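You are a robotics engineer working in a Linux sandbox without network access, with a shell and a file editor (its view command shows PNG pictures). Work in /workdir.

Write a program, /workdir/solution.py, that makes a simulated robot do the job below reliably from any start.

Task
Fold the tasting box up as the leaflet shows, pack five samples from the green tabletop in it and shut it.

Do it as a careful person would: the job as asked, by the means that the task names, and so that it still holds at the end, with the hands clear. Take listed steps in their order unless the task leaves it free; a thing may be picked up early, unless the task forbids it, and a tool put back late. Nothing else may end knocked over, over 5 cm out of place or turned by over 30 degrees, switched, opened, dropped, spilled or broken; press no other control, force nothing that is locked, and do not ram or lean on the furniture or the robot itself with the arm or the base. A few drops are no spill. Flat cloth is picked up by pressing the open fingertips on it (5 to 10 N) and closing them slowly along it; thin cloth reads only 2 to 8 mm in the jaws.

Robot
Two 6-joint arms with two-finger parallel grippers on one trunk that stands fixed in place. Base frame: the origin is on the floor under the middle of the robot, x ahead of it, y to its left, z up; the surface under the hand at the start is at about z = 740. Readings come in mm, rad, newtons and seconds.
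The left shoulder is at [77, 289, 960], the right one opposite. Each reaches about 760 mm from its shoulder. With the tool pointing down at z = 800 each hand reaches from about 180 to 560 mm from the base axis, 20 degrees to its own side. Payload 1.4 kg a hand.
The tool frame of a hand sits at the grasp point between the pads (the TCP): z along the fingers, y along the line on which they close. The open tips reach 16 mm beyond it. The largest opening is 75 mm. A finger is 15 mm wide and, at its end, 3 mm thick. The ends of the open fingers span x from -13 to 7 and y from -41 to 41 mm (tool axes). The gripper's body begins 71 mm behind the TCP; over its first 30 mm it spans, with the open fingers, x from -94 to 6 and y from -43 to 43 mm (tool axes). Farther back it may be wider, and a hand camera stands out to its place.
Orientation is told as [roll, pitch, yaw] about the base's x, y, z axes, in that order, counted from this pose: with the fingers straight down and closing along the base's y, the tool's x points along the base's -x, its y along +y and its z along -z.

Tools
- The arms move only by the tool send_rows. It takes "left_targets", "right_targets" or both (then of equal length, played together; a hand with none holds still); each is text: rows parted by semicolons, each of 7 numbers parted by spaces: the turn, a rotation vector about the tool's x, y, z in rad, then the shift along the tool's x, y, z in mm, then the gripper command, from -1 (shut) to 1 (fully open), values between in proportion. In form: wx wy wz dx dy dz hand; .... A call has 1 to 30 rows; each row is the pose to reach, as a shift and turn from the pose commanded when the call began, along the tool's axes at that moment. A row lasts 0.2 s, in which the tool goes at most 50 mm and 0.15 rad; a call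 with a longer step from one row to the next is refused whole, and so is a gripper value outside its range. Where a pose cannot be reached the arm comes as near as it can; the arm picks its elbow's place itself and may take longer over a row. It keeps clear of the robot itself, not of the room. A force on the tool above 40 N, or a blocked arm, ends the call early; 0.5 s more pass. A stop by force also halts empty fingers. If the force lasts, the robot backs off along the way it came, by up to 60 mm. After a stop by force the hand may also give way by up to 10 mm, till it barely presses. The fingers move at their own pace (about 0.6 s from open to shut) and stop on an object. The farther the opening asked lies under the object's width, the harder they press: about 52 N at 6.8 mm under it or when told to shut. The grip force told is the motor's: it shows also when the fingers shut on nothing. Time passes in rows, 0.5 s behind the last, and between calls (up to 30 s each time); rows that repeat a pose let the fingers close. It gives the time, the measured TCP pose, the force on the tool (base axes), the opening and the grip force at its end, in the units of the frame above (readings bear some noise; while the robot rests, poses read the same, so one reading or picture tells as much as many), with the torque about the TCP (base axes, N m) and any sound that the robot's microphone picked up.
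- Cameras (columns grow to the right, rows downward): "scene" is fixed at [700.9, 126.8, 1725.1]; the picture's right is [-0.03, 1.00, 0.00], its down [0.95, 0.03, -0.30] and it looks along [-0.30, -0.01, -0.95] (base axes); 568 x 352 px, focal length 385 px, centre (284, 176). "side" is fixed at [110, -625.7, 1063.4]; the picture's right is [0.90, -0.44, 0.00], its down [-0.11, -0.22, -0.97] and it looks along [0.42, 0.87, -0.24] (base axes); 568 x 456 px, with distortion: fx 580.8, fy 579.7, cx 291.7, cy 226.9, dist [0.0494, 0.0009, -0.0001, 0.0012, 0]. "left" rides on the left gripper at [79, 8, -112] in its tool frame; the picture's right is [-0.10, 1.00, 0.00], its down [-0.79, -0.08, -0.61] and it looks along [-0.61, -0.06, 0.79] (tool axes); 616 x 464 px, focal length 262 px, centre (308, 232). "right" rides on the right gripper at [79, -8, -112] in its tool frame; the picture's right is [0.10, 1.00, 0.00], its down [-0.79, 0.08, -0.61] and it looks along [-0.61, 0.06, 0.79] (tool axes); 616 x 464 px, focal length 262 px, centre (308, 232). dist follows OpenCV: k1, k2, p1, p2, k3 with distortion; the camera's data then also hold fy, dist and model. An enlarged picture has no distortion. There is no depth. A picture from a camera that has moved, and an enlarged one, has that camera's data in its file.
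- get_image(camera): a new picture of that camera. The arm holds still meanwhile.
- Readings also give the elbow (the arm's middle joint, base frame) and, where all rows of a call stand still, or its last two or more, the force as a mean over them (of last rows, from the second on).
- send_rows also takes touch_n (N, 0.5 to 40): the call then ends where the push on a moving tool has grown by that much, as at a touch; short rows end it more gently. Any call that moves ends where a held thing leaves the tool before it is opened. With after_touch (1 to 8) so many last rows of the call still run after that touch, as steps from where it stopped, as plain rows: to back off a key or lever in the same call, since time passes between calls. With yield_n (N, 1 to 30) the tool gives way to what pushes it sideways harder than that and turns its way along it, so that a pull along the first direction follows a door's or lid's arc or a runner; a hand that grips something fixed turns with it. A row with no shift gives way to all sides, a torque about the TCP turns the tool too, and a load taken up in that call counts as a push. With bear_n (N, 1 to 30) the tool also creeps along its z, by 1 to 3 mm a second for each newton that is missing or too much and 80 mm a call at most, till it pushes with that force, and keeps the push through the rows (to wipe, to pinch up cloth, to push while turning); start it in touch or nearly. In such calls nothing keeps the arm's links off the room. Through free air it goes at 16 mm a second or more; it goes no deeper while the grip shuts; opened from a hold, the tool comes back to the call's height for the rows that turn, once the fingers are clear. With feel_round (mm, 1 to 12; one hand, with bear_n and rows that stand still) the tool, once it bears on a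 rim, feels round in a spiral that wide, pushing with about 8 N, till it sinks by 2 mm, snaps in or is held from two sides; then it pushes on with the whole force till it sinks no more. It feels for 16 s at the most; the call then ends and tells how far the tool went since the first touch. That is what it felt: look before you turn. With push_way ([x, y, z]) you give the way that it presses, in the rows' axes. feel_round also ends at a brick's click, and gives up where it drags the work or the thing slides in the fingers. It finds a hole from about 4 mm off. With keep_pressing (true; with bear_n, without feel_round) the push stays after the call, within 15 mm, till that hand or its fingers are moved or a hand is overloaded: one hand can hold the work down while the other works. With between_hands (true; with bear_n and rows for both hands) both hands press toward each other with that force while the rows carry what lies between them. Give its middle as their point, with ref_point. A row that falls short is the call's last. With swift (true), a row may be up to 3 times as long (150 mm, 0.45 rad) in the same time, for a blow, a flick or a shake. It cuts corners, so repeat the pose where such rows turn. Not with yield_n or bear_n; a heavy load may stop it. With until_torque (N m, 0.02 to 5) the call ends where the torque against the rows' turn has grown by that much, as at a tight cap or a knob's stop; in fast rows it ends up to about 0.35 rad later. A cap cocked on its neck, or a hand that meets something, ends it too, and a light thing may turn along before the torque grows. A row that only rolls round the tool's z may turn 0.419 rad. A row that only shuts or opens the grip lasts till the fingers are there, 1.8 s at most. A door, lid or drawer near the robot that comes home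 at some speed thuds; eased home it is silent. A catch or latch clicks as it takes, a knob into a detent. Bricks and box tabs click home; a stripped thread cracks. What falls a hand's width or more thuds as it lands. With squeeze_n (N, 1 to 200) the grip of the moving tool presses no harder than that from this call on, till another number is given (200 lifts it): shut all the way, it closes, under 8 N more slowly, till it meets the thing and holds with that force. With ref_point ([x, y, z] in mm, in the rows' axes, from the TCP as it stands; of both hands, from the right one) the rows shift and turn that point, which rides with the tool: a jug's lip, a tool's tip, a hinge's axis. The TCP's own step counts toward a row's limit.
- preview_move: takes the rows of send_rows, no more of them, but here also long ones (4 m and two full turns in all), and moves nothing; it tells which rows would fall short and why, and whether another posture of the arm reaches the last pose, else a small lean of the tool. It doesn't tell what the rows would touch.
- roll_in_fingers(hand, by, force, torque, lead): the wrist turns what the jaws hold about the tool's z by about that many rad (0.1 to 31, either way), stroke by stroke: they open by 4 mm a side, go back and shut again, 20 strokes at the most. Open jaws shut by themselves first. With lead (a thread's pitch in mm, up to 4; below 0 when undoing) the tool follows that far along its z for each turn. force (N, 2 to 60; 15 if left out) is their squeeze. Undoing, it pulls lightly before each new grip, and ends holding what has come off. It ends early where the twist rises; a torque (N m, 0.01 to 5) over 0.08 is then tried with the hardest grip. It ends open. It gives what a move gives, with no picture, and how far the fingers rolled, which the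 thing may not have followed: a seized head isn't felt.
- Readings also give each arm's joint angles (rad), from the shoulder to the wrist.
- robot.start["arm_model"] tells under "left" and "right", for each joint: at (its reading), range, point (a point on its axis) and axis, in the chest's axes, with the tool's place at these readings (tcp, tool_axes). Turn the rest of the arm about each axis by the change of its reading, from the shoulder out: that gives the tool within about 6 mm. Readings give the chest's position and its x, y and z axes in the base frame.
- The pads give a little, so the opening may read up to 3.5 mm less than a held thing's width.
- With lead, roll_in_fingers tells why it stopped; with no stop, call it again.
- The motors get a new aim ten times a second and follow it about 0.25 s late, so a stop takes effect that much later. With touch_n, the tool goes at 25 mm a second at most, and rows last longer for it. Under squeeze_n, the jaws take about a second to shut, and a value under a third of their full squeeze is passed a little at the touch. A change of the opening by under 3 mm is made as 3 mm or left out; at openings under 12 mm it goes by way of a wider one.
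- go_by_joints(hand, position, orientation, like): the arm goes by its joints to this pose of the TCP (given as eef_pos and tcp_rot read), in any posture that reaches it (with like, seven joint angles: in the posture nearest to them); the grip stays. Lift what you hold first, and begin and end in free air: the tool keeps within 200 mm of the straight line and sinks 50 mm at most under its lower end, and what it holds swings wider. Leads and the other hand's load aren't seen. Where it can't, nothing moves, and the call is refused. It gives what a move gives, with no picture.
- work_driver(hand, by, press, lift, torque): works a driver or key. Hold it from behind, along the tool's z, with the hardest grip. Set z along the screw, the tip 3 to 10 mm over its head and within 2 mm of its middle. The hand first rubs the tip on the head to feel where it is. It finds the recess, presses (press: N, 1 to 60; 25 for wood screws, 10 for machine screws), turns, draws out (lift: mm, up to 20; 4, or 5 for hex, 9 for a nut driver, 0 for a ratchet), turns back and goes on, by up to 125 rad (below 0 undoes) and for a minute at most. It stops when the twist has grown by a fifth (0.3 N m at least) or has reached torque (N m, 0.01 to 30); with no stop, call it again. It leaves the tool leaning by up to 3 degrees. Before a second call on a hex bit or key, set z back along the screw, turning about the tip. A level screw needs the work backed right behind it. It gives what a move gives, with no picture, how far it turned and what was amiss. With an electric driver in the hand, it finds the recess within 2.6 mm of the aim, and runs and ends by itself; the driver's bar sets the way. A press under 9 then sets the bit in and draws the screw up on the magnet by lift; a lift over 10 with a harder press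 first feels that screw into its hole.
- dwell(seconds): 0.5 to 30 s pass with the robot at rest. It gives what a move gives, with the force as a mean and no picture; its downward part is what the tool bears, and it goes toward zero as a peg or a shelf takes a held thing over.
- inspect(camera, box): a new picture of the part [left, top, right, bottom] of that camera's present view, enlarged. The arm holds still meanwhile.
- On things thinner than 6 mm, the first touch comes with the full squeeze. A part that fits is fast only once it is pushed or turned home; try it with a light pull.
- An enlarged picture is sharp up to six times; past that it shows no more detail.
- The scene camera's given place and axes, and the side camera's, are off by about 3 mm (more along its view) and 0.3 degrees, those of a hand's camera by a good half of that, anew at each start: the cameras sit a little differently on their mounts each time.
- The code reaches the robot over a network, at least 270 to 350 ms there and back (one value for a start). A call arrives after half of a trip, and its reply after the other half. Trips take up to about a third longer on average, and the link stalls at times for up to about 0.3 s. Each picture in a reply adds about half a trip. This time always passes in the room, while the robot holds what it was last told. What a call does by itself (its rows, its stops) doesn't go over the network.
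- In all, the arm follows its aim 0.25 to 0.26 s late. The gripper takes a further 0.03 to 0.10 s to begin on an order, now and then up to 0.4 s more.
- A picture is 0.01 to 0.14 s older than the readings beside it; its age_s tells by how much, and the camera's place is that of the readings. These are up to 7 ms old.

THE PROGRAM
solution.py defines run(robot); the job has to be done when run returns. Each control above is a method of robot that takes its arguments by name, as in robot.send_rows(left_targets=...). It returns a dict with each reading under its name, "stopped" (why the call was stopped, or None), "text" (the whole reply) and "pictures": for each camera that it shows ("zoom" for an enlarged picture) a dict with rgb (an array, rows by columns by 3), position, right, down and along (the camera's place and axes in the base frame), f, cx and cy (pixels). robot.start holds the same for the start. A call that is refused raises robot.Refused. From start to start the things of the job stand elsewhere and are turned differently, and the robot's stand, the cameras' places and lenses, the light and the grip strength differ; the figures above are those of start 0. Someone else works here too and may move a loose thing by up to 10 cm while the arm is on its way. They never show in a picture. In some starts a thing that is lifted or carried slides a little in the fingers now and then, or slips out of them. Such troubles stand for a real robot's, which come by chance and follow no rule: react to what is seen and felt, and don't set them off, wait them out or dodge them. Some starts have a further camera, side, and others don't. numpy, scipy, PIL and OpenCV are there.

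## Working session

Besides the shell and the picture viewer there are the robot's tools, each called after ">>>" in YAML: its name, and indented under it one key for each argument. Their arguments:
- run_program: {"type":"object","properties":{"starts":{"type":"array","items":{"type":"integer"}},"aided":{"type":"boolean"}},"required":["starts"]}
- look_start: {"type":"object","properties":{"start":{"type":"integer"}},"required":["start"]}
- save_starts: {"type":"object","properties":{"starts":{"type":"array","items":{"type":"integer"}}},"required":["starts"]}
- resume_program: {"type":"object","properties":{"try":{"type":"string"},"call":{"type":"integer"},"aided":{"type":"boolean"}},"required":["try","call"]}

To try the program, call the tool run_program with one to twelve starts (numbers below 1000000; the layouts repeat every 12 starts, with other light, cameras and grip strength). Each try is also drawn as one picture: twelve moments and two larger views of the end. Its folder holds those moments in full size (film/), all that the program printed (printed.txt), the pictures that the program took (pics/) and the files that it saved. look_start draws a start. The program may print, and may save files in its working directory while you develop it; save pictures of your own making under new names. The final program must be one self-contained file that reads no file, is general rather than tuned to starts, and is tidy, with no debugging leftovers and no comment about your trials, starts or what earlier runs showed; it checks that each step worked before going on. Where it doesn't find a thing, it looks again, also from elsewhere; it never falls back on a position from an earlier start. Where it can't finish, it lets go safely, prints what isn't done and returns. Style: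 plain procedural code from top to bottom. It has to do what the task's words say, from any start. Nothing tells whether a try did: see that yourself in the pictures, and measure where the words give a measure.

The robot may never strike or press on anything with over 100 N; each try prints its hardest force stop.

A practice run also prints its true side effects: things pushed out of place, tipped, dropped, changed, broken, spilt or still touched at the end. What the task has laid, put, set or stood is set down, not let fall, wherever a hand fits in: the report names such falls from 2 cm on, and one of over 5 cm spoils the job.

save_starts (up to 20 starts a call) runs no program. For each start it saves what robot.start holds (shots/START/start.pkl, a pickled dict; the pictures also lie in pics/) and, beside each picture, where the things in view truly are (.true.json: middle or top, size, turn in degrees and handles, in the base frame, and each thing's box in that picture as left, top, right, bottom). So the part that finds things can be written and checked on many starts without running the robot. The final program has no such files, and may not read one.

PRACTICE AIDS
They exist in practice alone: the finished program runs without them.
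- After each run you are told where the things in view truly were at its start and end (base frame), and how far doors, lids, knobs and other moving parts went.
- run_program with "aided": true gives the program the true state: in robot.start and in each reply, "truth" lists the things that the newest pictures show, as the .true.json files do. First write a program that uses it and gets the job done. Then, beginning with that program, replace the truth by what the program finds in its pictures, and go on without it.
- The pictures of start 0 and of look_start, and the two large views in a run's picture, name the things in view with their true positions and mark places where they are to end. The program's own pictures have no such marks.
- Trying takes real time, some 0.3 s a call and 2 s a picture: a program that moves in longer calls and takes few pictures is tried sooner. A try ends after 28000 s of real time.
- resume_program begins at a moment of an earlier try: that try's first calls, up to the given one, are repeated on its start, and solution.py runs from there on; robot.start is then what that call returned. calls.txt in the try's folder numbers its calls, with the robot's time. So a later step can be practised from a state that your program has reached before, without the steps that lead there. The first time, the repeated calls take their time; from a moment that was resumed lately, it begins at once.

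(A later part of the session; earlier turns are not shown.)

```bash
cd /workdir; cat dev/final/f_*.py dev/final/h_*.py
```

```text
# ---------------------------------------------------------------- steps 2 to 5: sides, ears, front wall

def let_go():
    """Drops what is queued, stops pushing, opens the jaws and draws the hands up, clear of the work."""
    for hand, arm in S.arm.items():
        if arm.rows:
            forget_rows(hand)
    for hand, arm in S.arm.items():
        for _ in range(3):
            try:
                if tip_height(here(hand)) < 170 or arm.width < 10:
                    glide(hand, rows=2)
                    wait(hand, 3, min(75, opening(hand) + 22))
                    if reachable(hand, arm.aim @ shift(0, 0, -45), 0):
                        glide(hand, arm.aim @ shift(0, 0, -45), 15)
                    rise(hand, 110)
                    play(200)
                break
            except Halted:
                forget_rows(hand)


def persist(what, is_done, action, tries=4):
    """Repeats an action till it has worked."""
    for _ in range(tries):
        if is_done():
            return
        try:
            action()
        except Halted as why:
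            print(f'{what}: {why}; looking again')
            let_go()
            look(unsure=S.doubt)
    if not is_done():
        raise Stuck(what)


def holds_card(hand):
    return 0.8 < opening(hand) < 12


def pinch(hand):
    wait(hand, 4, 0)
    play(200)
    if not holds_card(hand):
        raise Halted('the card was missed')


def side(s):
    return END[s] + ' side'


def astride(s, x, z, lean=0, width=75, box=None):
    """The left hand's jaws across side s: the inner fingertip x outside the crease, the tool leaning inward."""
    return tool((s * (SIDE_U + x), 10, z), -90, (-s * lean, 0), fingertip(-s, width), frame_of(box or S.box))


def side_spread(s):
    """How far out from its crease the side's edge stands."""
    angle = np.radians(S.box[side(s)])
    return SIDE_HEIGHT * np.cos(angle) + CARD / 2 * np.sin(angle)


def can_raise(s, box, spare=0):
    """Whether the side is in reach, with its edge either well on the table or well beyond it."""
    return (over_table(s * (SIDE_U - 17), 10, box) > 3 + spare / 2 and not -8 - spare < over_table(s * 147, 10, box) < 14 + spare
            and all(reachable(L, astride(s, -17, z, lean, box=box), 0.02 + spare / 70)
                    for z, lean in ((0, -2), (66, 0), (0, 36))))


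def ear_grip(s, e, angle, box=None):
    """The left hand's pinch, from above, on an ear that is turned in by this angle."""
    frame = frame_of(box or S.box)
    reach, z, yaw = (30, 22, 90 * e) if s == NEAR else (44, 27, -90 * e)
    return (turn_about(apply(frame, (s * SIDE_U, e * EAR_V, 0)), Z, s * e * angle)
            @ tool((s * SIDE_U, e * (EAR_V + reach), z), yaw, at=(0, 0, 16), frame=frame))


def rock_side(s):
    """Catches the side's edge on one pad while the other fingertip presses the floor, and rocks the hand inward."""
    depth = min(30, 68 - side_spread(s))
    width = depth + side_spread(s) + 7
    on_table = over_table(s * (SIDE_U + width - depth), 10) > -5
    lean = -2 if on_table or depth > 20 else -5

    def pressing(T, inner, outer):
        return sum(wrench(T, -force * Z, apply(T, fingertip(k, width))) for k, force in ((-s, inner), (s, outer * on_table)))

    glide(L, astride(s, -depth, 40, lean, width), 20, width=width)
    glide(L, astride(s, -depth, 12, lean, width), 10)
    wait(L, 2)
    glide(L, astride(s, -depth, 3, lean, width), 3)
    glide(L, push=pressing(S.arm[L].aim, 4, 3))
    wait(L, 1)
    play()
    width -= 7
    T = astride(s, -depth, 0, lean, width)
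    glide(L, T, 3, push=pressing(T, 18, 5), width=0)
    wait(L, 6)
    play(14)
    x = s * apply(inv(frame_of(S.box)) @ here(L), fingertip(-s, opening(L)))[0] - SIDE_U
    for lean in (14, 27, 36):
        width, slant, force = opening(L) - 2, np.radians(max(0, lean - 20) * 0.7), np.interp(lean, (20, 50), (22, 12))
        glide(L, astride(s, x, 0, lean, width), 10, 0.05, force * way(s * np.sin(slant), 0, -np.cos(slant)),
              at=fingertip(-s, width))
        play()
        if S.reply['left_grasp_force'] < 2 or opening(L) < 30:
            break
    width = min(75, opening(L) + 14)
    wait(L, 2, width)
    glide(L, astride(s, x, 3, lean, width), rows=2, at=fingertip(-s, width))
    glide(L, astride(s, x, 8), 8, width=75)


def crease_side(s):
    """Pulls the half-raised side over toward the fingertip that presses the floor, and holds it there to set."""
    depth, inner = min(SIDE_HEIGHT + 4, 75 - side_spread(s)), fingertip(-s, 75)
    glide(L, astride(s, 9 - depth, 65), 20, width=75)
    wait(L, 1)
    glide(L, astride(s, 9 - depth, 14), 10)
    glide(L, astride(s, -2 - depth, 11), 4)
    wait(L, 1)
    glide(L, astride(s, -2 - depth, 3), 3)
    glide(L, push=-20 * Z, at=inner, rows=2)
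    wait(L, 1)
    play()
    x = s * apply(inv(frame_of(S.box)) @ here(L), inner)[0] - SIDE_U
    for lean, width in zip((2, 4, 7, 11, 15, 19, 22, 25, 25, 25, 25), np.linspace(70, 24, 11)):
        glide(L, astride(s, x, 1, lean, width), 10, 0.1, -20 * Z, width, at=fingertip(-s, width))
    wait(L, 4)
    play(200)
    dwell(10 if depth > 46 else 3)
    for lean, width in zip(np.linspace(20, 0, 5), np.linspace(34, 75, 5)):
        glide(L, astride(s, x, 1, lean, width), 15, push=-7 * Z, width=width, at=fingertip(-s, width))
    glide(L, astride(s, x, 8), rows=2)
    glide(L, astride(s, x + 6, 66), 20)
    return depth > 46


def raise_side(s):
    """Works on a side, with a look before each stroke, till it stands up by itself."""
    S.doubt = (side(s),)
    for _ in range(12):
        travel(L, astride(s, -20, 66), 66, 75)
        if look(L, unsure=S.doubt) > 25 or is_up(s) or not can_raise(s, S.box, -2):
            return
        angle = S.box[side(s)]
        if angle < 36:
            rock_side(s)
            S.box[side(s)] += 12
        else:
            S.set[side(s)] = crease_side(s)
            S.box[side(s)] = min(81, angle + 18)


def is_up(s):
    return S.box[side(s)] > 74 and S.set.get(side(s), False)


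def side_grip(s, v=0, lean=0, box=None):
    return tool((s * SIDE_U, v, 15), -90, (0, lean), frame=frame_of(box or S.box))


def take_side(s, v=0, lean=0):
    """The left hand pinches a raised side from above."""
    travel(L, shift(way(s * 6, 0, 55)) @ side_grip(s, v, lean), 70, 50)
    if look(L) > 15:
        raise Halted('the box has moved')
    glide(L, shift(way(s * 6, 0, 55)) @ side_grip(s, v, lean))
    glide(L, shift(way(s * 6, 0, 0)) @ side_grip(s, v, lean), 15)
    glide(L, side_grip(s, v, lean), rows=3, width=0)
    pinch(L)


def best_place(suits, yaw):
    """The place nearest to the handiest one at which the box has room and that suits with the most to spare."""
    places = [{**S.box, 'x': x, 'y': y, 'yaw': yaw} for x in range(370, 470, 5) for y in range(120, 260, 10)]
    places.sort(key=lambda box: np.hypot(box['x'] - 395, (box['y'] - 165) / 2))
    for room, spare in ((26, 7), (14, 4), (5, 2), (2, 0)):
        for box in places:
            if room_around(box) > room and over_table(0, 90, box) > 0 and suits(box, spare):
                return box
    raise Stuck('no room for the box on the table')


def route(goal):
    """A place on the way to the goal, by which the box keeps clearest of other things."""
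    def between(a, b, part):
        return {**a, **{key: a[key] + (b[key] - a[key]) * part for key in PLACE}}

    def room(via):
        return min(room_around(between(a, b, part)) for a, b in ((S.box, via), (via, goal)) for part in (0.2, 0.4, 0.6, 0.8))

    return max([between(S.box, goal, 0.5), {**S.box, 'y': goal['y']}, {**goal, 'y': S.box['y']},
                {**S.box, 'y': goal['y'], 'yaw': goal['yaw']}], key=lambda via: min(room(via), 20))


def slide(goal):
    """Presses the box's floor with the shut fingers and slides it to the goal, without turning it."""
    def on_floor(box, z=3):
        return tool((-20, 35, z), -90, (-lean, lean / 2), frame=frame_of(box))

    S.doubt, via = (), route(goal)
    lean = lean_to_reach(L, lambda lean: tool((-20, 35, 70), -90, (-lean, lean / 2)))
    travel(L, on_floor(S.box, 70), 70, 0)
    if look(L) > 15:
        return
    glide(L, on_floor(S.box, 14), 15)
    glide(L, on_floor(S.box), 4)
    glide(L, push=-8 * Z, rows=2)
    for box in (via, goal):
        ahead = on_floor(box)[:3, 3] - S.arm[L].aim[:3, 3]
        push = 5 * ahead / (np.linalg.norm(ahead) + 2) - 8 * Z
        glide(L, push=push, rows=2)
        glide(L, on_floor(box), 10, push=push)
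    wait(L, 2)
    glide(L, rows=2)
    rise(L, 70)
    S.box.update({key: goal[key] for key in PLACE})
    look(L)


def carry(goal):
    """Moves the box to the goal by a raised side."""
    S.doubt, via = (), route(goal)
    s = max(filter(is_up, END), key=lambda s: min(joints_for(L, side_grip(s, box=box))[1] for box in (S.box, goal)))
    take_side(s)
    for box in (S.box, via, goal):
        glide(L, shift(0, 0, 4) @ side_grip(s, box=box), 15, 0.06)
    glide(L, side_grip(s, box=goal), 4)
    wait(L, 2)
    wait(L, 3, 40)
    rise(L, 75)
    S.box.update({key: goal[key] for key in PLACE})
    look(L)


def is_near(goal, mm, degrees):
    return np.hypot(S.box['x'] - goal['x'], S.box['y'] - goal['y']) < mm and abs(S.box['yaw'] - goal['yaw']) < degrees


def work_on_sides():
    down = [s for s in (FAR, NEAR) if not is_up(s)]
    ready = [s for s in down if can_raise(s, S.box)]
    if ready:
        raise_side(max(ready, key=lambda s: S.box[side(s)] > 8))
    elif len(down) == 1:
        carry(best_place(lambda box, spare: can_raise(down[0], box, spare), 0))
    else:
        slide(best_place(lambda box, spare: can_raise(FAR, box, spare), S.box['yaw']))


def raise_sides():
    persist('raising the sides', lambda: is_up(NEAR) and is_up(FAR), work_on_sides, 14)


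def is_handy(box, spare=0):
    """Whether the ears and the front wall can be folded with the box at this place."""
    return over_table(-75, -168, box) > 2 + spare / 2 and reachable(L, ear_grip(FAR, -1, 24, box), 0.03 + spare / 100)


def bring_to_work_place():
    goal = best_place(is_handy, 0)
    persist('moving the box', lambda: is_near(goal, 14, 5) and is_handy(S.box), lambda: carry(goal))


def ear(s, e):
    return f"{END[s]} {'front' if e < 0 else 'back'} ear"


def press_strip(s):
    """The right hand presses the inner wall's strip, at this end, to the table."""
    point, yaw, lean = ((78, -168), 20, (3, -32)) if s == FAR else ((-75, -168), 135, (-15, -38))
    lean = next(((lean[0] - more, lean[1]) for more in range(0, 40, 3)
                 if reachable(R, tool((*point, 40), yaw, (lean[0] - more, lean[1])))), lean)
    travel(R, tool((*point, 40), yaw, lean), 70, 0)
    glide(R, tool((*point, 12), yaw, lean), 15)
    glide(R, tool((*point, 3), yaw, lean), 5)
    glide(R, push=-12 * Z, rows=3)


def turn_ear(s, e):
    """The left hand pinches an ear from above and turns it in about its upright crease, far enough for it to stay."""
    def turned(angle):
        return ear_grip(s, e, angle)

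    name, S.doubt, top = ear(s, e), (ear(s, e),), 148 if s == NEAR else 141
    first = next((a for a in range(int(np.clip(S.box[name], 0, 60)), 63, 3) if reachable(L, turned(a), 0.04)), 24)
    out = way(s * (7 + 0.4 * max(0, first - S.box[name])), 0, 0)
    travel(L, shift(out + 55 * Z) @ turned(first), 75, 56)
    if look(L) > 15:
        raise Halted('the box has moved')
    glide(L, shift(out + 55 * Z) @ turned(first))
    glide(L, shift(out) @ turned(first), 15)
    glide(L, turned(first), rows=3, width=0)
    pinch(L)
    for angle in np.linspace(first, top, 11)[1:]:
        glide(L, turned(angle))
    wait(L, 3)
    dwell(8 if e > 0 else 1)
    held = holds_card(L)
    for angle in np.linspace(top, 85, 5)[1:]:
        glide(L, turned(angle))
    wait(L, 1)
    wait(L, 3, 30)
    rise(L, 78)
    S.box[name] = 80 if held else 35


def work_on_ears():
    bring_to_work_place()
    holder = None
    for s, e in ((NEAR, -1), (NEAR, 1), (FAR, 1), (FAR, -1)):
        if S.box[ear(s, e)] < 60:
            if holder != (NEAR if (s, e) == (FAR, -1) else FAR):
                holder = NEAR if (s, e) == (FAR, -1) else FAR
                glide(R, rows=2)
                play()
                press_strip(holder)
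                play()
            turn_ear(s, e)
    glide(R, rows=2)
    play()
    travel(R, tool((0, -230, 110), 0, (-15, -25)), 70, 75)
    look(L, unsure=EARS)


EARS = [ear(s, e) for s in END for e in (-1, 1)]


def turn_ears_in():
    persist('turning the ears in', lambda: min(S.box[name] for name in EARS) > 60, work_on_ears)


def raise_front():
    """The left hand tips the blank up so that a right finger gets under the front strip, which it then swings up."""
    def under(v, z, u=35):
        return tool((u, v, z), 0, (0, -45), fingertip(-1, 75))

    S.doubt = ('front',)
    take_side(NEAR, 42, 18)
    S.box['x'] += max(0, 8 - over_table(-SIDE_U, 42))
    grip = side_grip(NEAR, 42, 18)
    glide(L, shift(way(24, 0, 100)) @ grip, 15)
    travel(R, under(-255, 60, 5), 70, 75)
    together()
    glide(R, under(-215, 40, 5), 20)
    glide(R, under(-195, 32, 5), 12)
    glide(R, under(-165, 32, 5), 12)
    wait(R, 1)
    together()
    glide(L, grip, rows=12)
    glide(R, under(-150, 32), rows=12)
    glide(L, push=-15 * Z, rows=2)
    together()
    for angle in np.radians((45, 60, 75, 90)):
        normal = np.array([0, np.sin(angle), np.cos(angle)])
        _, v, z = (0, -WALL_V, 1.5) + 72 * np.array([0, -np.cos(angle), np.sin(angle)]) - 1.5 * normal
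        glide(R, under(v, z), 8, push=way(*3 * normal), at=fingertip(-1, 75))
    wait(R, 2)
    for v, z in ((-120, 62), (-185, 55), (-225, 75)):
        glide(R, under(v, z), 14)
    wait(R, 2)
    S.box['front'] = 40
    look(R, unsure=S.doubt)


def roll_front():
    """A right finger rolls the strip over the ears and down inside, while the left hand holds the near side upright."""
    def leading(v, z, lean, width):
        return tool((35, v, z), 0, (-back, lean), fingertip(1, width))

    S.doubt = ()
    if not (S.arm[L].width == 0 and holds_card(L)):
        take_side(NEAR, 42, 18)
    grip, start = inv(frame_of(S.box)) @ S.arm[L].aim, S.box['y']
    while S.box['y'] > 70 and room_around({**S.box, 'y': S.box['y'] - 5}, 32) > 18:
        S.box['y'] -= 5
    if S.box['y'] < start:
        glide(L, shift(0, 0, 3) @ S.arm[L].aim, rows=2)
        glide(L, shift(0, 0, 3) @ frame_of(S.box) @ grip, 12)
    glide(L, frame_of(S.box) @ grip, push=-15 * Z, rows=3)
    travel(R, tool((35, -190, 66), 0, (-13, -32), fingertip(1, 16)), 60, 16)
    together()
    look(R, unsure=('front',))
    back = lean_to_reach(R, lambda lean: tool((35, -42, 60), 0, (-lean, -5), fingertip(1, 56)), 13)
    glide(R, leading(-185, 58, -32, 16), 20)
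    for v, z, lean, width, force in ((-158, 56, -32, 16, (0, 0)), (-135, 68, -30, 34, (1, 1)), (-108, 80, -28, 56, (1.5, 0.5)),
                                     (-82, 86, -25, 56, (3, 0)), (-62, 84, -22, 56, (3, -2)), (-47, 74, -16, 56, (2, -5)),
                                     (-42, 60, -8, 56, (0, -7)), (-42, 52, -5, 50, (-1, -9)), (-42, 45, -2, 44, (-1, -9)),
                                     (-45, 30, 0, 35, (0, -9)), (-51, 20, 0, 28, (0, -7)), (-56, 14, 0, 24, (0, -5))):
        glide(R, leading(v, z, lean, width), 7, push=way(0, *force), width=width, at=fingertip(1, width))
        wait(R, int(v > -100))
    glide(R, tool((35, -73, 13), 0, (-back, 0)), 3, width=0)
    wait(R, 4)
    play(200)
    S.box.update(front=90, top=85, inner=95)


def lock_front(u):
    """The right hand slides down the doubled wall with a light pinch till the tabs click into their slots."""
    back = lean_to_reach(R, lambda lean: tool((u, -73, 60), 0, (-lean, 0)), 13)

    def at(z):
        return tool((u, -73, z), 0, (-back, 0))

    wait(R, 3, 28)
    glide(R, at(25), 8)
    wait(R, 2)
    play(200)
    wait(R, 7, 0)
    play(15)
    for z, force in ((20, 8), (16, 16), (12, 22), (8, 26)):
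        glide(R, at(z), 2, push=-force * Z)
        wait(R, 2)
        play()
        if S.heard.count('click') >= 2:
            break
    glide(R, at(12), rows=2)


def work_on_front():
    if S.box['front'] < 22:
        return raise_front()
    S.heard = ''
    if S.box['front'] < 75:
        roll_front()
    for u in (10, 45, -25):
        if S.heard.count('click') < 2:
            lock_front(u)
    S.set['front'] = 'click' in S.heard
    wait(R, 3, 30)
    rise(R, 80, 15)
    glide(L, rows=2)
    wait(L, 3, 30)
    rise(L, 80)
    look(L, R)


def fold_front():
    persist('folding the front wall', lambda: S.set.get('front'), work_on_front, 5)
# ---------------------------------------------------------------- the job

def get_ready():
    """Finds the blank, the table and the samples, and learns how each arm's readings are off."""
    S.box, S.set, S.doubt = find_blank(), {}, ()
    survey(S.overview)
    find_samples()
    for hand in SIGN:
        for _ in range(3):
            fits, before = calibrate(hand), S.box
            S.box = find_blank()
            if fits and is_near(before, 3, 1):
                break
        else:
            raise Stuck(f'the {hand} arm could not be calibrated')
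    find_samples()


STEPS = [('finding the things', get_ready), ('raising the sides', raise_sides),
         ('turning the ears in', turn_ears_in), ('folding the front wall', fold_front)]


def run(robot):
    begin(robot)
    note_lenses(robot.start['pictures'])
    for done, (_, step) in enumerate(STEPS):
        try:
            step()
        except (Stuck, robot.Refused) as why:
            let_go()
            print(f'Stopped ({why}). Not done: ' + ', '.join(name for name, _ in STEPS[done:]))
            return
    print('The box is folded, packed and shut.')
```

```bash
cd /workdir; cat dev/fold2.py; ls runs; sed -n '/^def run/,$p' runs/045_start0/solution.py
```

```text
def frame(name, box=None, **ang):
    return (S.box if box is None else box) @ pose(p=[0, 0, 1.5]) @ panel_poses({k.replace('_', ' '): v for k, v in ang.items()})[name]

def grip(p, along, wedge):
    z = np.array(along, float) / np.linalg.norm(along)
    x = -np.array(wedge, float); x -= z * (x @ z); x /= np.linalg.norm(x)
    return pose(np.column_stack([x, np.cross(z, x), z]), p)

def tilted(t):
    return S.box @ turn_about([0, -78, 0], [1, 0, 0], np.radians(t))

def both(TL, TR, mm=20, rad=0.1, **kw):
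    n = max(steps(S.aim[L], TL, mm, rad), steps(S.aim[R], TR, mm, rad))
    k = max(len(S.rows[L]), len(S.rows[R]))
    for h in (L, R): wait(h, k - len(S.rows[h]))
    glide(L, TL, 99, 1, rows=n, **kw); glide(R, TR, 99, 1, rows=n)

def wing_grip(s, psi=0.2):
    return grip([s * 120, 243, 0], [-s * np.sin(psi), -np.cos(psi), 0], [s, 0, 0])

def at_point(T, F, X):
    return np.r_[F, np.cross(X - T[:3, 3], F)]

def pinch(h, T, w=60, back=50):
    glide(h, pose(p=[0, 0, 30]) @ T @ pose(p=[0, 0, -back]), 40, 0.14, width=w); glide(h, T @ pose(p=[0, 0, -back]), 20); glide(h, T, 12); wait(h, 1); wait(h, 4, 0); play(squeeze_n=200)
    show('pinched N=%.0f' % S.last[h + '_grasp_force'], (h,))

def back_wall(H, tilt=40, top=86):
    G = wing_grip(1)
    for t in np.linspace(0, tilt, 5)[1:]: glide(R, tilted(t) @ H, 10, 0.06)
    wait(R, 1); play(); show('tilted', (R,))
    pinch(L, frame('back', tilted(tilt - 4)) @ G)
    for t, b in ((30, 12), (20, 26), (10, 40), (0, 54), (0, 68), (0, 78), (0, top)):
        F = frame('back', tilted(t), back=b); X = apply(F, [0, 127.7, 0]); f = F[:3, 2] * np.interp(b, [0, 15, 90], [0, 1.6, 4.6])
        TL, TR = F @ G, tilted(t) @ H
        glide(L, TL, 99, 1, push=at_point(TL, f, X), rows=4); glide(R, TR, 99, 1, push=at_point(TR, -f, X) + (at_point(TR, np.array([0, 0, -6]), TR[:3, 3]) if t == 0 else 0), rows=4)
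        wait(L, 1); play(); show('b%d' % b, (L, R))
    zoom('side', [0, 60, 110], 420); S.robot.dwell(seconds=3)
    for t, b in ((0, 72), (0, 58), (17, 42)): both(frame('back', tilted(t), back=b) @ G, tilted(t) @ H, 12)
    wait(L, 1); play(); show('relaxed', (L, R))

def wing(s, tilt, back, top=152, dwell=8):
    name = ('near' if s < 0 else 'far') + ' wing'
    at = lambda a: frame(name, tilted(tilt), back=back, **{name: a}) @ wing_grip(s)
    for a in np.linspace(0, top, 13)[1:]: glide(L, at(a), rad=0.12)
    wait(L, 3); play(); show('rolled', (L, R)); zoom('side', [0, 90, 110], 420)
    S.robot.dwell(seconds=dwell)
    for a in np.linspace(top, 88, 6)[1:]: glide(L, at(a), rad=0.14)
    wait(L, 1); wait(L, 3, 30); glide(L, S.aim[L] @ pose(p=[0, 0, -50]), 20); glide(L, pose(p=[0, 0, 30]) @ S.aim[L], 25); wait(L, 2); play(); show('left')

MIDDLE = {'lid': (0, 199), 'lid flap': (0, 290.5), 'far wing': (110.8, 202.4), 'near wing': (-110.8, 202.4), 'back': (0, 102)}

def lid_state(box=None):
    from scipy.optimize import least_squares
    box = S.box if box is None else box
    tr = truth(); seen = {x['name'][12:].replace('left', 'near').replace('right', 'far').replace(' wall', '').replace('lid wing', 'wing'): x['centre'] for x in S.last.get('truth') or [] if 'now' in x}
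    names = ['back', 'lid', 'flap', 'far wing', 'near wing']; key = {'flap': 'lid flap'}
    old = getattr(S, 'ang', dict.fromkeys(names, 0.0))
    def res(x):
        P = panel_poses(dict(zip(names, x))); r = [(x[i] - old[n]) * 0.01 for i, n in enumerate(names)]
        for i, n in enumerate(names):
            k = key.get(n, n)
            if k in seen: r += [(x[i] - tr[k]) * 3, *(apply(box @ pose(p=[0, 0, 1.5]) @ P[n], [*MIDDLE[k], 0]) - seen[k])]
        return r
    S.ang = dict(zip(names, least_squares(res, [old[n] for n in names]).x.round(1).tolist()))
    print('   state', S.ang, [n for n in names if key.get(n, n) in seen])
    return S.ang

def true_pose():
    c, yaw, t = true_box()
    return pose(rot([0, 0, 1], np.radians(yaw)) @ rot([1, 0, 0], np.radians(t)), np.array(c) - [0, 0, 1.5])

def wing2(s, box, ang, psi=0.2, top=154, dwell=8):
    name = ('near' if s < 0 else 'far') + ' wing'
    at = lambda a: frame(name, box, **{**ang, name: a}) @ wing_grip(s, psi)
    for a in np.linspace(0, top, 13)[1:]: glide(L, at(a), rad=0.12)
    wait(L, 3); play(); show('rolled', (L, R))
    S.robot.dwell(seconds=dwell)
    for a in np.linspace(top, 88, 6)[1:]: glide(L, at(a), rad=0.14)
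    wait(L, 1); wait(L, 3, 30); glide(L, S.aim[L] @ pose(p=[0, 0, -50]), 20); wait(L, 2); play(); show('left')

def flap(ang, top=100):
    G = grip([45, 297, 0], [0.3, -1, 0], [1, 0, 0])
    at = lambda a: frame('flap', back=ang['back'], lid=ang['lid'], flap=a) @ G
    glide(L, at(0) @ pose(p=[0, 0, -55]), 30, 0.14, width=60); glide(L, at(0), 12); wait(L, 1); wait(L, 4, 0); play(squeeze_n=200); show('pinched N=%.0f' % S.last['left_grasp_force'])
    for a in np.linspace(0, top, 9)[1:]: glide(L, at(a), rad=0.12)
    wait(L, 2); play(); show('rolled', (L, R)); lid_state(true_pose())
    for a in np.linspace(top, 48, 5)[1:]: glide(L, at(a), rad=0.14)
    wait(L, 1); wait(L, 3, 30); glide(L, S.aim[L] @ pose(p=[0, 0, -50]), 20); wait(L, 2); play(); show('left'); lid_state(true_pose())

def samples():
    return sorted([(x['centre'], x['yaw']) for x in S.last['truth'] if x['name'] == 'sample'])

def pack_one(c, yaw, u0, u1):
    B = pose(rot([0, 0, 1], np.radians(yaw + 90)), [c[0], c[1], 740])
    for lean in range(0, 40, 4):
        T = B @ inv(S.box) @ tool([0, -8, 8], 90, (-lean, -22))
        if joints_for(R, pose(p=[0, 0, 70]) @ T)[1] > 0.1: break
    glide(R, pose(p=[0, 0, 80]) @ T, 40, 0.14, width=46); glide(R, pose(p=[0, 0, 30]) @ T, 25); glide(R, T, 8); wait(R, 1); wait(R, 6, 0); play(squeeze_n=25); show('picked lean %d N=%.0f' % (lean, S.last['right_grasp_force']), (R,))
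    for ln in range(0, 40, 3):
        P = lambda u, z: tool([u, 2, z], 90, (-ln, -22))
        if joints_for(R, P(max(u0, u1), 90))[1] > 0.08: break
    print('leans', lean, ln)
    glide(R, pose(p=[0, 0, 80]) @ T, 20); glide(R, P(u0, 90), 30); wait(R, 1); glide(R, P(u0, 30), 15); glide(R, P(u0, 12), 5); glide(R, P(u1, 12), 5); wait(R, 1); play(); show('placed', (R,))
    wait(R, 3, 31); glide(R, P(u1, 85), 20); play(squeeze_n=200)

def on(name, r, **ang):
    v0 = {'lid': 127.7, 'flap': 270.2}[name]
    F = frame(name, np.eye(4), **ang)
    return apply(F, [0, v0 + r, -1.5]), F[:3, 2]

def shut(ang, f_in=106):
    w = 64; UL = -12
    def left(b, l, r, lean, F, off=0, rows=4):
        p, n = on('lid', r, back=b, lid=l)
        glide(L, tool(p - off * n, 0, (UL, lean), trail(w)), 30, 0.14, push=way(F * n), at=trail(w), width=w, rows=rows)
    def right(p, F=(0, 0, 0), lean=-45, rows=1, mm=20):
        glide(R, tool(p, 0, (-10, lean)), mm, 0.14, push=way(F), width=0, rows=rows)
    def sync():
        k = max(len(S.rows[L]), len(S.rows[R]))
        for h in (L, R): wait(h, k - len(S.rows[h]))
    b0, l0 = ang['back'], ang['lid']
    right([0, -100, 60]); right([0, -90, 25]); right([0, -80, 25], mm=4)
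    glide(L, tool([0, 250, 130], 0, (UL, 57), trail(w)), 30, 0.14, width=w); left(b0, l0, 110, 57, 0, 18); left(b0, l0, 60, 57, 0, 10); play(); show('ready', (L, R))
    for b, l, r, lean, F in ((b0 + 15, l0 + 5, 58, 57, 1.5), (72, l0 + 8, 56, 55, 2), (90, l0 + 10, 54, 52, 3), (91, 35, 52, 52, 4)): left(b, l, r, lean, F)
    wait(L, 1); play(); show('l35', (L, R)); lid_state(true_pose())
    left(91, 45, 51, 52, 4); left(91, 55, 50, 49, 4); wait(L, 1); play(); show('l55', (L, R)); lid_state(true_pose()); zoom('side', [0, 0, 70], 360)
    f0 = ang['flap']; p, n = on('flap', 28, back=90, lid=55, flap=f0)
    right([0, -105, 45]); right([0, -125, 120]); right(p - 22 * n)
    for f in np.linspace(f0, 100, 5):
        p, n = on('flap', 28, back=90, lid=55, flap=f); right(p, n * 5 * (f - f0) / 50, rows=2)
    wait(R, 1); play(); show('f100', (L, R)); lid_state(true_pose())
    for l, r, lean in ((61, 49, 47), (67, 48, 45), (73, 47, 43)):
        p, n = on('flap', 28, back=90, lid=l, flap=f_in); right(p, n * 6, rows=3); left(91, l, r, lean, 4, rows=3); sync()
    wait(L, 1); play(); show('l73', (L, R)); lid_state(true_pose()); zoom('side', [0, 0, 70], 360)
    left(91, 82, 46, 41, 8); wait(L, 2); play(); show('l82', (L, R)); lid_state(true_pose())
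    right([0, -80, 72], rows=3); right([0, -80, 95]); right([0, -52, 90], lean=-30); play(); show('out', (L, R)); lid_state(true_pose())
    right([0, -52, 54], (0, 0, -10), -30, mm=5); left(91, 90, 45, 40, 6, rows=7); sync(); wait(L, 2); play(); show('down', (L, R)); lid_state(true_pose()); zoom('side', [0, 0, 40], 360)
    S.robot.dwell(seconds=10)
    left(91, 90, 45, 40, 0); glide(L, S.aim[L] @ pose(p=[0, 0, -60]), 15); play(); show('left off', (L, R)); lid_state(true_pose())
    right([0, -52, 56], lean=-30, rows=2); right([0, -70, 120], lean=-30); wait(R, 5); play(); show('off', (L, R)); lid_state(true_pose())
    S.last = S.robot.dwell(seconds=15); show('later'); lid_state(true_pose()); zoom('side', [0, 0, 40], 360)
002_start10
003_start0
004_start3
005_start0
006_start0
007_start0
008_start0
009_start0
010_start0
011_start0
012_start0
013_start0
014_start0
015_start0
016_start0
017_start0
018_start0
019_start0
020_start0
021_start0
022_start0
023_start0
024_start0
025_start0
026_start0
027_start0
028_start0
029_start0
030_start0
031_start0
032_start0
033_start0
034_start0
035_start0
036_start0
037_start0
038_start0
039_start0
040_start0
041_start0
042_start0
043_start0
044_start0
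045_start0
047_start1
047_start2
047_start5
047_start7
048_start0
048_start1
048_start5
048_start7
049_start0
049_start5
049_start7
closing_ok.py
def run(robot):
    begin(robot); restore(robot, '044'); sync_box()
    try:
        w = 64; UL = -12
        def left(b, l, r, lean, F, off=0, rows=4):
            p, n = on('lid', r, back=b, lid=l)
            glide(L, tool(p - off * n, 0, (UL, lean), trail(w)), 30, 0.14, push=way(F * n), at=trail(w), width=w, rows=rows)
        def right(p, F=(0, 0, 0), lean=-45, rows=1, mm=20):
            glide(R, tool(p, 0, (-10, lean)), mm, 0.14, push=way(F), width=0, rows=rows)
        left(90, 77, 47, 43, 0, 25); left(91, 80, 47, 43, 4); right([0, -90, 95]); right([0, -80, 62]); right([0, -70, 62], mm=4); wait(R, 1); play(); show('ready', (L, R)); lid_state(true_pose())
        for v, F in ((-65, 5), (-62, 8), (-59, 9), (-56, 10), (-53, 10)):
            right([0, v, 62], (0, F, 0), rows=2); wait(R, 2); play(); show('v%d' % v, (L, R)); a = lid_state(true_pose())
            if a['lid'] > 79: break
        left(91, 86, 46, 41, 8); wait(L, 2); play(); show('l86', (L, R)); lid_state(true_pose())
        right([0, -80, 66], rows=3); right([0, -80, 90]); right([0, -48, 85], lean=-20); play(); show('out', (L, R)); lid_state(true_pose())
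        right([0, -48, 54], (0, 0, -10), -20, mm=5); left(91, 90, 45, 40, 6, rows=7); wait(L, 2); play(); show('down', (L, R)); lid_state(true_pose()); zoom('side', [0, 0, 40], 360)
        left(91, 90, 45, 40, 0); glide(L, S.aim[L] @ pose(p=[0, 0, -60]), 15); play(); show('left off', (L, R)); lid_state(true_pose())
        right([0, -48, 56], lean=-20, rows=2); right([0, -48, 120], lean=-20); wait(R, 5); play(); show('off', (L, R)); lid_state(true_pose())
        S.last = S.robot.dwell(seconds=15); show('later'); lid_state(true_pose()); zoom('side', [0, 0, 40], 360)
    finally:
        save()
```

```bash
cd /workdir; for r in 041 042 043 044; do echo "== $r"; sed -n '/^def run/,$p' runs/${r}_start0/solution.py; done; cat /tmp/m2.py; cat dev/sub.py; cat d12.sh; ls start0/pics
```

```text
== 041
def run(robot):
    begin(robot); restore(robot, '040')
    try:
        S.box = pose(rot([0, 0, 1], np.radians(55)), [425, 120, 740])
        H = inv(S.box) @ tool([-45, -73, 14], 0, (-33, 0)); G = wing_grip(1)
        both(frame('back', tilted(0), back=58) @ G, tilted(0) @ H, 12); wait(R, 3, 34); glide(R, pose(p=[0, 0, 60]) @ S.aim[R]); play()
        jump(R, S.aim[R]); sync_box(); lid_state()
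        glide(R, pose(p=[0, 0, 60]) @ S.box @ H, 30, width=34); glide(R, S.box @ H, 10); wait(R, 1); wait(R, 4, 0); play(squeeze_n=200); show('held', (R,))
        S.box = pose(rot([0, 0, 1], np.radians(55)), [425, 120, 740])
        both(frame('back', tilted(0), back=58) @ G, tilted(0) @ H, 12)
        for b, l, f in ((70, 0, 5), (82, 0, 6), (94, -4, 7), (104, -10, 8)):
            F = frame('lid', back=b, lid=l); X = apply(F, [0, 127.7, 0]); f = F[:3, 2] * f
            TL, TR = F @ G, S.box @ H
            glide(L, TL, 99, 1, push=at_point(TL, f, X), rows=4); glide(R, TR, 99, 1, push=at_point(TR, -f, X) + at_point(TR, np.array([0, 0, -6]), TR[:3, 3]), rows=4)
            wait(L, 1); play(); show('b%d' % b, (L, R)); lid_state(true_pose())
        zoom('side', [0, 60, 110], 420); S.robot.dwell(seconds=5)
        for t, b, l in ((0, 75, 5), (0, 55, 10), (10, 45, 15)): both(frame('lid', tilted(t), back=b, lid=l) @ G, tilted(t) @ H, 12)
        wait(L, 1); play(); show('relaxed', (L, R)); lid_state(true_pose())
        wing2(1, tilted(10), dict(back=45, lid=15)); lid_state(true_pose())
        zoom('side', [0, 60, 110], 420)
    finally:
        save()


== 042
def run(robot):
    begin(robot); restore(robot, '041')
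    try:
        H = inv(S.box) @ tool([-45, -73, 14], 0, (-33, 0))
        ang = dict(back=S.ang['back'], lid=S.ang['lid'])
        glide(L, S.aim[L] @ pose(p=[0, 0, -45]), 25); play()
        S.box = pose(rot([0, 0, 1], np.radians(55)), [460, 105, 740])
        glide(R, tilted(12) @ H, 10, 0.05); wait(R, 2)
        F = frame('lid', tilted(12), **ang)
        for u, a in ((60, 90), (0, 130), (-70, 165)):
            glide(L, F @ grip([u, 345, 0], [0, -1, 0], [np.cos(np.radians(a)), 0, np.sin(np.radians(a))]), 30, 0.14, width=60)
        play(); show('over', (L, R))
        B = true_pose(); a = lid_state(B); ang = dict(back=a['back'], lid=a['lid'])
        T = frame('lid', B, **ang) @ wing_grip(-1)
        glide(L, T @ pose(p=[0, 0, -85]), 20); glide(L, T, 12); wait(L, 1); wait(L, 4, 0); play(squeeze_n=200); show('pinched N=%.0f' % S.last['left_grasp_force'])
        wing2(-1, B, ang); lid_state(true_pose())
        zoom('side', [0, 60, 110], 420)
    finally:
        save()


== 043
def run(robot):
    begin(robot); restore(robot, '042')
    try:
        H = inv(S.box) @ tool([-45, -73, 14], 0, (-33, 0))
        glide(L, S.aim[L] @ pose(p=[0, 0, -45]), 25)
        F = frame('lid', tilted(12), back=42, lid=11)
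        for u, a in ((-70, 150), (0, 100), (30, 50)):
            glide(L, F @ grip([u, 350, 0], [0, -1, 0], [np.cos(np.radians(a)), 0, np.sin(np.radians(a))]), 30, 0.14, width=60)
        play()
        S.box = pose(rot([0, 0, 1], np.radians(0)), [425, 75, 740])
        glide(R, S.box @ H, 10, 0.05); wait(R, 2); play(); show('moved', (R,)); sync_box()
        flap(lid_state(true_pose()))
        glide(L, tool([-20, 280, 215], 0, (-22, 20)), 30); wait(R, 3, 34); glide(R, pose(p=[0, 0, 75]) @ S.aim[R], 20); play(); sync_box(); show('free', (L, R))
        zoom('side', [0, 60, 110], 420)
        sm = [([363, -113], -84), ([447, -107], -86), ([502, -109], -87), ([547, -97], -93), ([621, -152], -75)]
        for (c, yaw), (u0, u1) in zip(sm, ((55, 62), (20, 38), (-5, 9), (-34, -20), (-60, -56))):
            pack_one(c, yaw, u0, u1)
        glide(R, tool([0, -150, 100], 45, (0, -30)), 30); play(); print(samples()); lid_state(true_pose())
        zoom('scene', [0, 0, 40], 400)
    finally:
        save()


== 044
def run(robot):
    begin(robot); restore(robot, '043'); sync_box()
    try:
        shut(lid_state())
    finally:
        save()


exec(open('/workdir/dev/fin.py').read())
def grip(p, along, wedge):
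    z = np.array(along, float) / np.linalg.norm(along); x = -np.array(wedge, float); x -= z * (x @ z); x /= np.linalg.norm(x)
    return pose(np.c_[x, np.cross(z, x), z], p)
def tipped(b,t):
    T=frame_of(b)@turn_about(np.array([0,-78,0]),X,t); return {**b,'x':T[0,3],'y':T[1,3],'z':T[2,3]-TABLE,'tilt':t}
H=pose(leaning(0,(-33,0)),(-45,-73,14))@shift(-TIP)
def wg(s,psi=.2): return grip([s*120,243,0],[-s*np.sin(psi),-np.cos(psi),0],[s,0,0])
FG=grip([45,297,0],[.3,-1,0],[1,0,0])
def m(h,T): return min(solve_joints(h,T)[1]*100,room_behind(T)/2)
def A(b):
    r=[m(R,frame_of(tipped(b,t))@H) for t in (0,40)]
    l=[m(L,panel_frames({**tipped(b,t),'back':k,'lid':l})['lid']@wg(1)@shift(0,0,-d)) for t,k,l,d in ((36,0,0,55),(36,0,0,0),(0,54,0,0),(0,104,-10,0))]
    return min(r),min(l)
def W(s,t):
    def f(b):
        B=tipped(b,t)
        return m(R,frame_of(B)@H),min(m(L,panel_frames({**B,'back':43,'lid':11,END[s]+' wing':a})[END[s]+' wing']@wg(s)@shift(0,0,-d)) for a,d in ((0,85*(s<0)),(0,0),(77,0),(154,0),(88,85)))
    return f
def F(t):
    def f(b):
        B=tipped(b,t)
        return m(R,frame_of(B)@H),min(m(L,panel_frames({**B,'back':42,'lid':10,'flap':a})['flap']@FG@shift(0,0,-d)) for a,d in ((0,55),(0,0),(50,0),(100,0),(48,50)))
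    return f
def chart(name,f,yaws,xs=range(380,490,25),ys=range(60,200,30)):
    print('==',name,'x',*xs,'yaws',*yaws)
    for y in ys:
        row=[]
        for yaw in yaws:
            for x in xs:
                r,l=f(dict(x=x,y=y,yaw=yaw)); v=min(r,l); row.append('%3d%s'%(max(-99,v),'r' if r<l and v<8 else ' '))
            row.append('|')
        print('%4d'%y,*row)
if __name__=='__main__':
    chart('back',A,(10,25,40,55)); chart('far wing t10',W(1,10),(10,25,40,55)); chart('near wing t12',W(-1,12),(25,40,55,70)); chart('near wing t30',W(-1,30),(25,40,55,70)); chart('flap t0',F(0),(-15,0,15,30))
def sub(f,a,b,n=1):
    f=f if '/' in f else [x for x in __import__('glob').glob('/workdir/dev/final/'+f+'_*.py')][0]
    s=open(f).read(); assert s.count(a)>=1,(f,a); open(f,'w').write(s.replace(a,b) if n==0 else s.replace(a,b,n))
def redef(f,name,new):
    """replaces the top-level function `name` by the text `new`"""
    import re
    f=f if '/' in f else [x for x in __import__('glob').glob('/workdir/dev/final/'+f+'_*.py')][0]
    s=open(f).read(); i=s.index('def %s('%name) if s.startswith('def %s('%name) else s.index('\ndef %s('%name)+1
    m=re.search(r'\n\n\n\S',s[i:]); j=i+m.start()+3 if m else len(s)
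    open(f,'w').write((s[:i]+(new.strip('\n')+'\n\n\n' if new else '')+s[j:]).rstrip('\n')+'\n')
#!/bin/bash
# dry run on several starts (default all 12), two at a time
cd /workdir; a=(${@:-0 1 2 3 4 5 6 7 8 9 10 11}); h=$(( (${#a[@]}+1)/2 )); : > /tmp/d2
V=1 python3 dev/dry2.py ${a[@]:0:$h} > /tmp/d1 2>&1 &
[ ${#a[@]} -gt 1 ] && V=1 python3 dev/dry2.py ${a[@]:$h} > /tmp/d2 2>&1; wait
cat /tmp/d1 /tmp/d2 | grep -v "^ *[0-9]* *#\|====\|blank x\|samples \[\|table edge\|place.*fs=" | grep -v "~~~\|^$\|^  File\|^    " | cut -c1-300 | awk '!s[$0]++' | head -36
000_left.json
000_left.png
000_right.json
000_right.png
000_scene.json
000_scene.png
000_side.json
000_side.png
```

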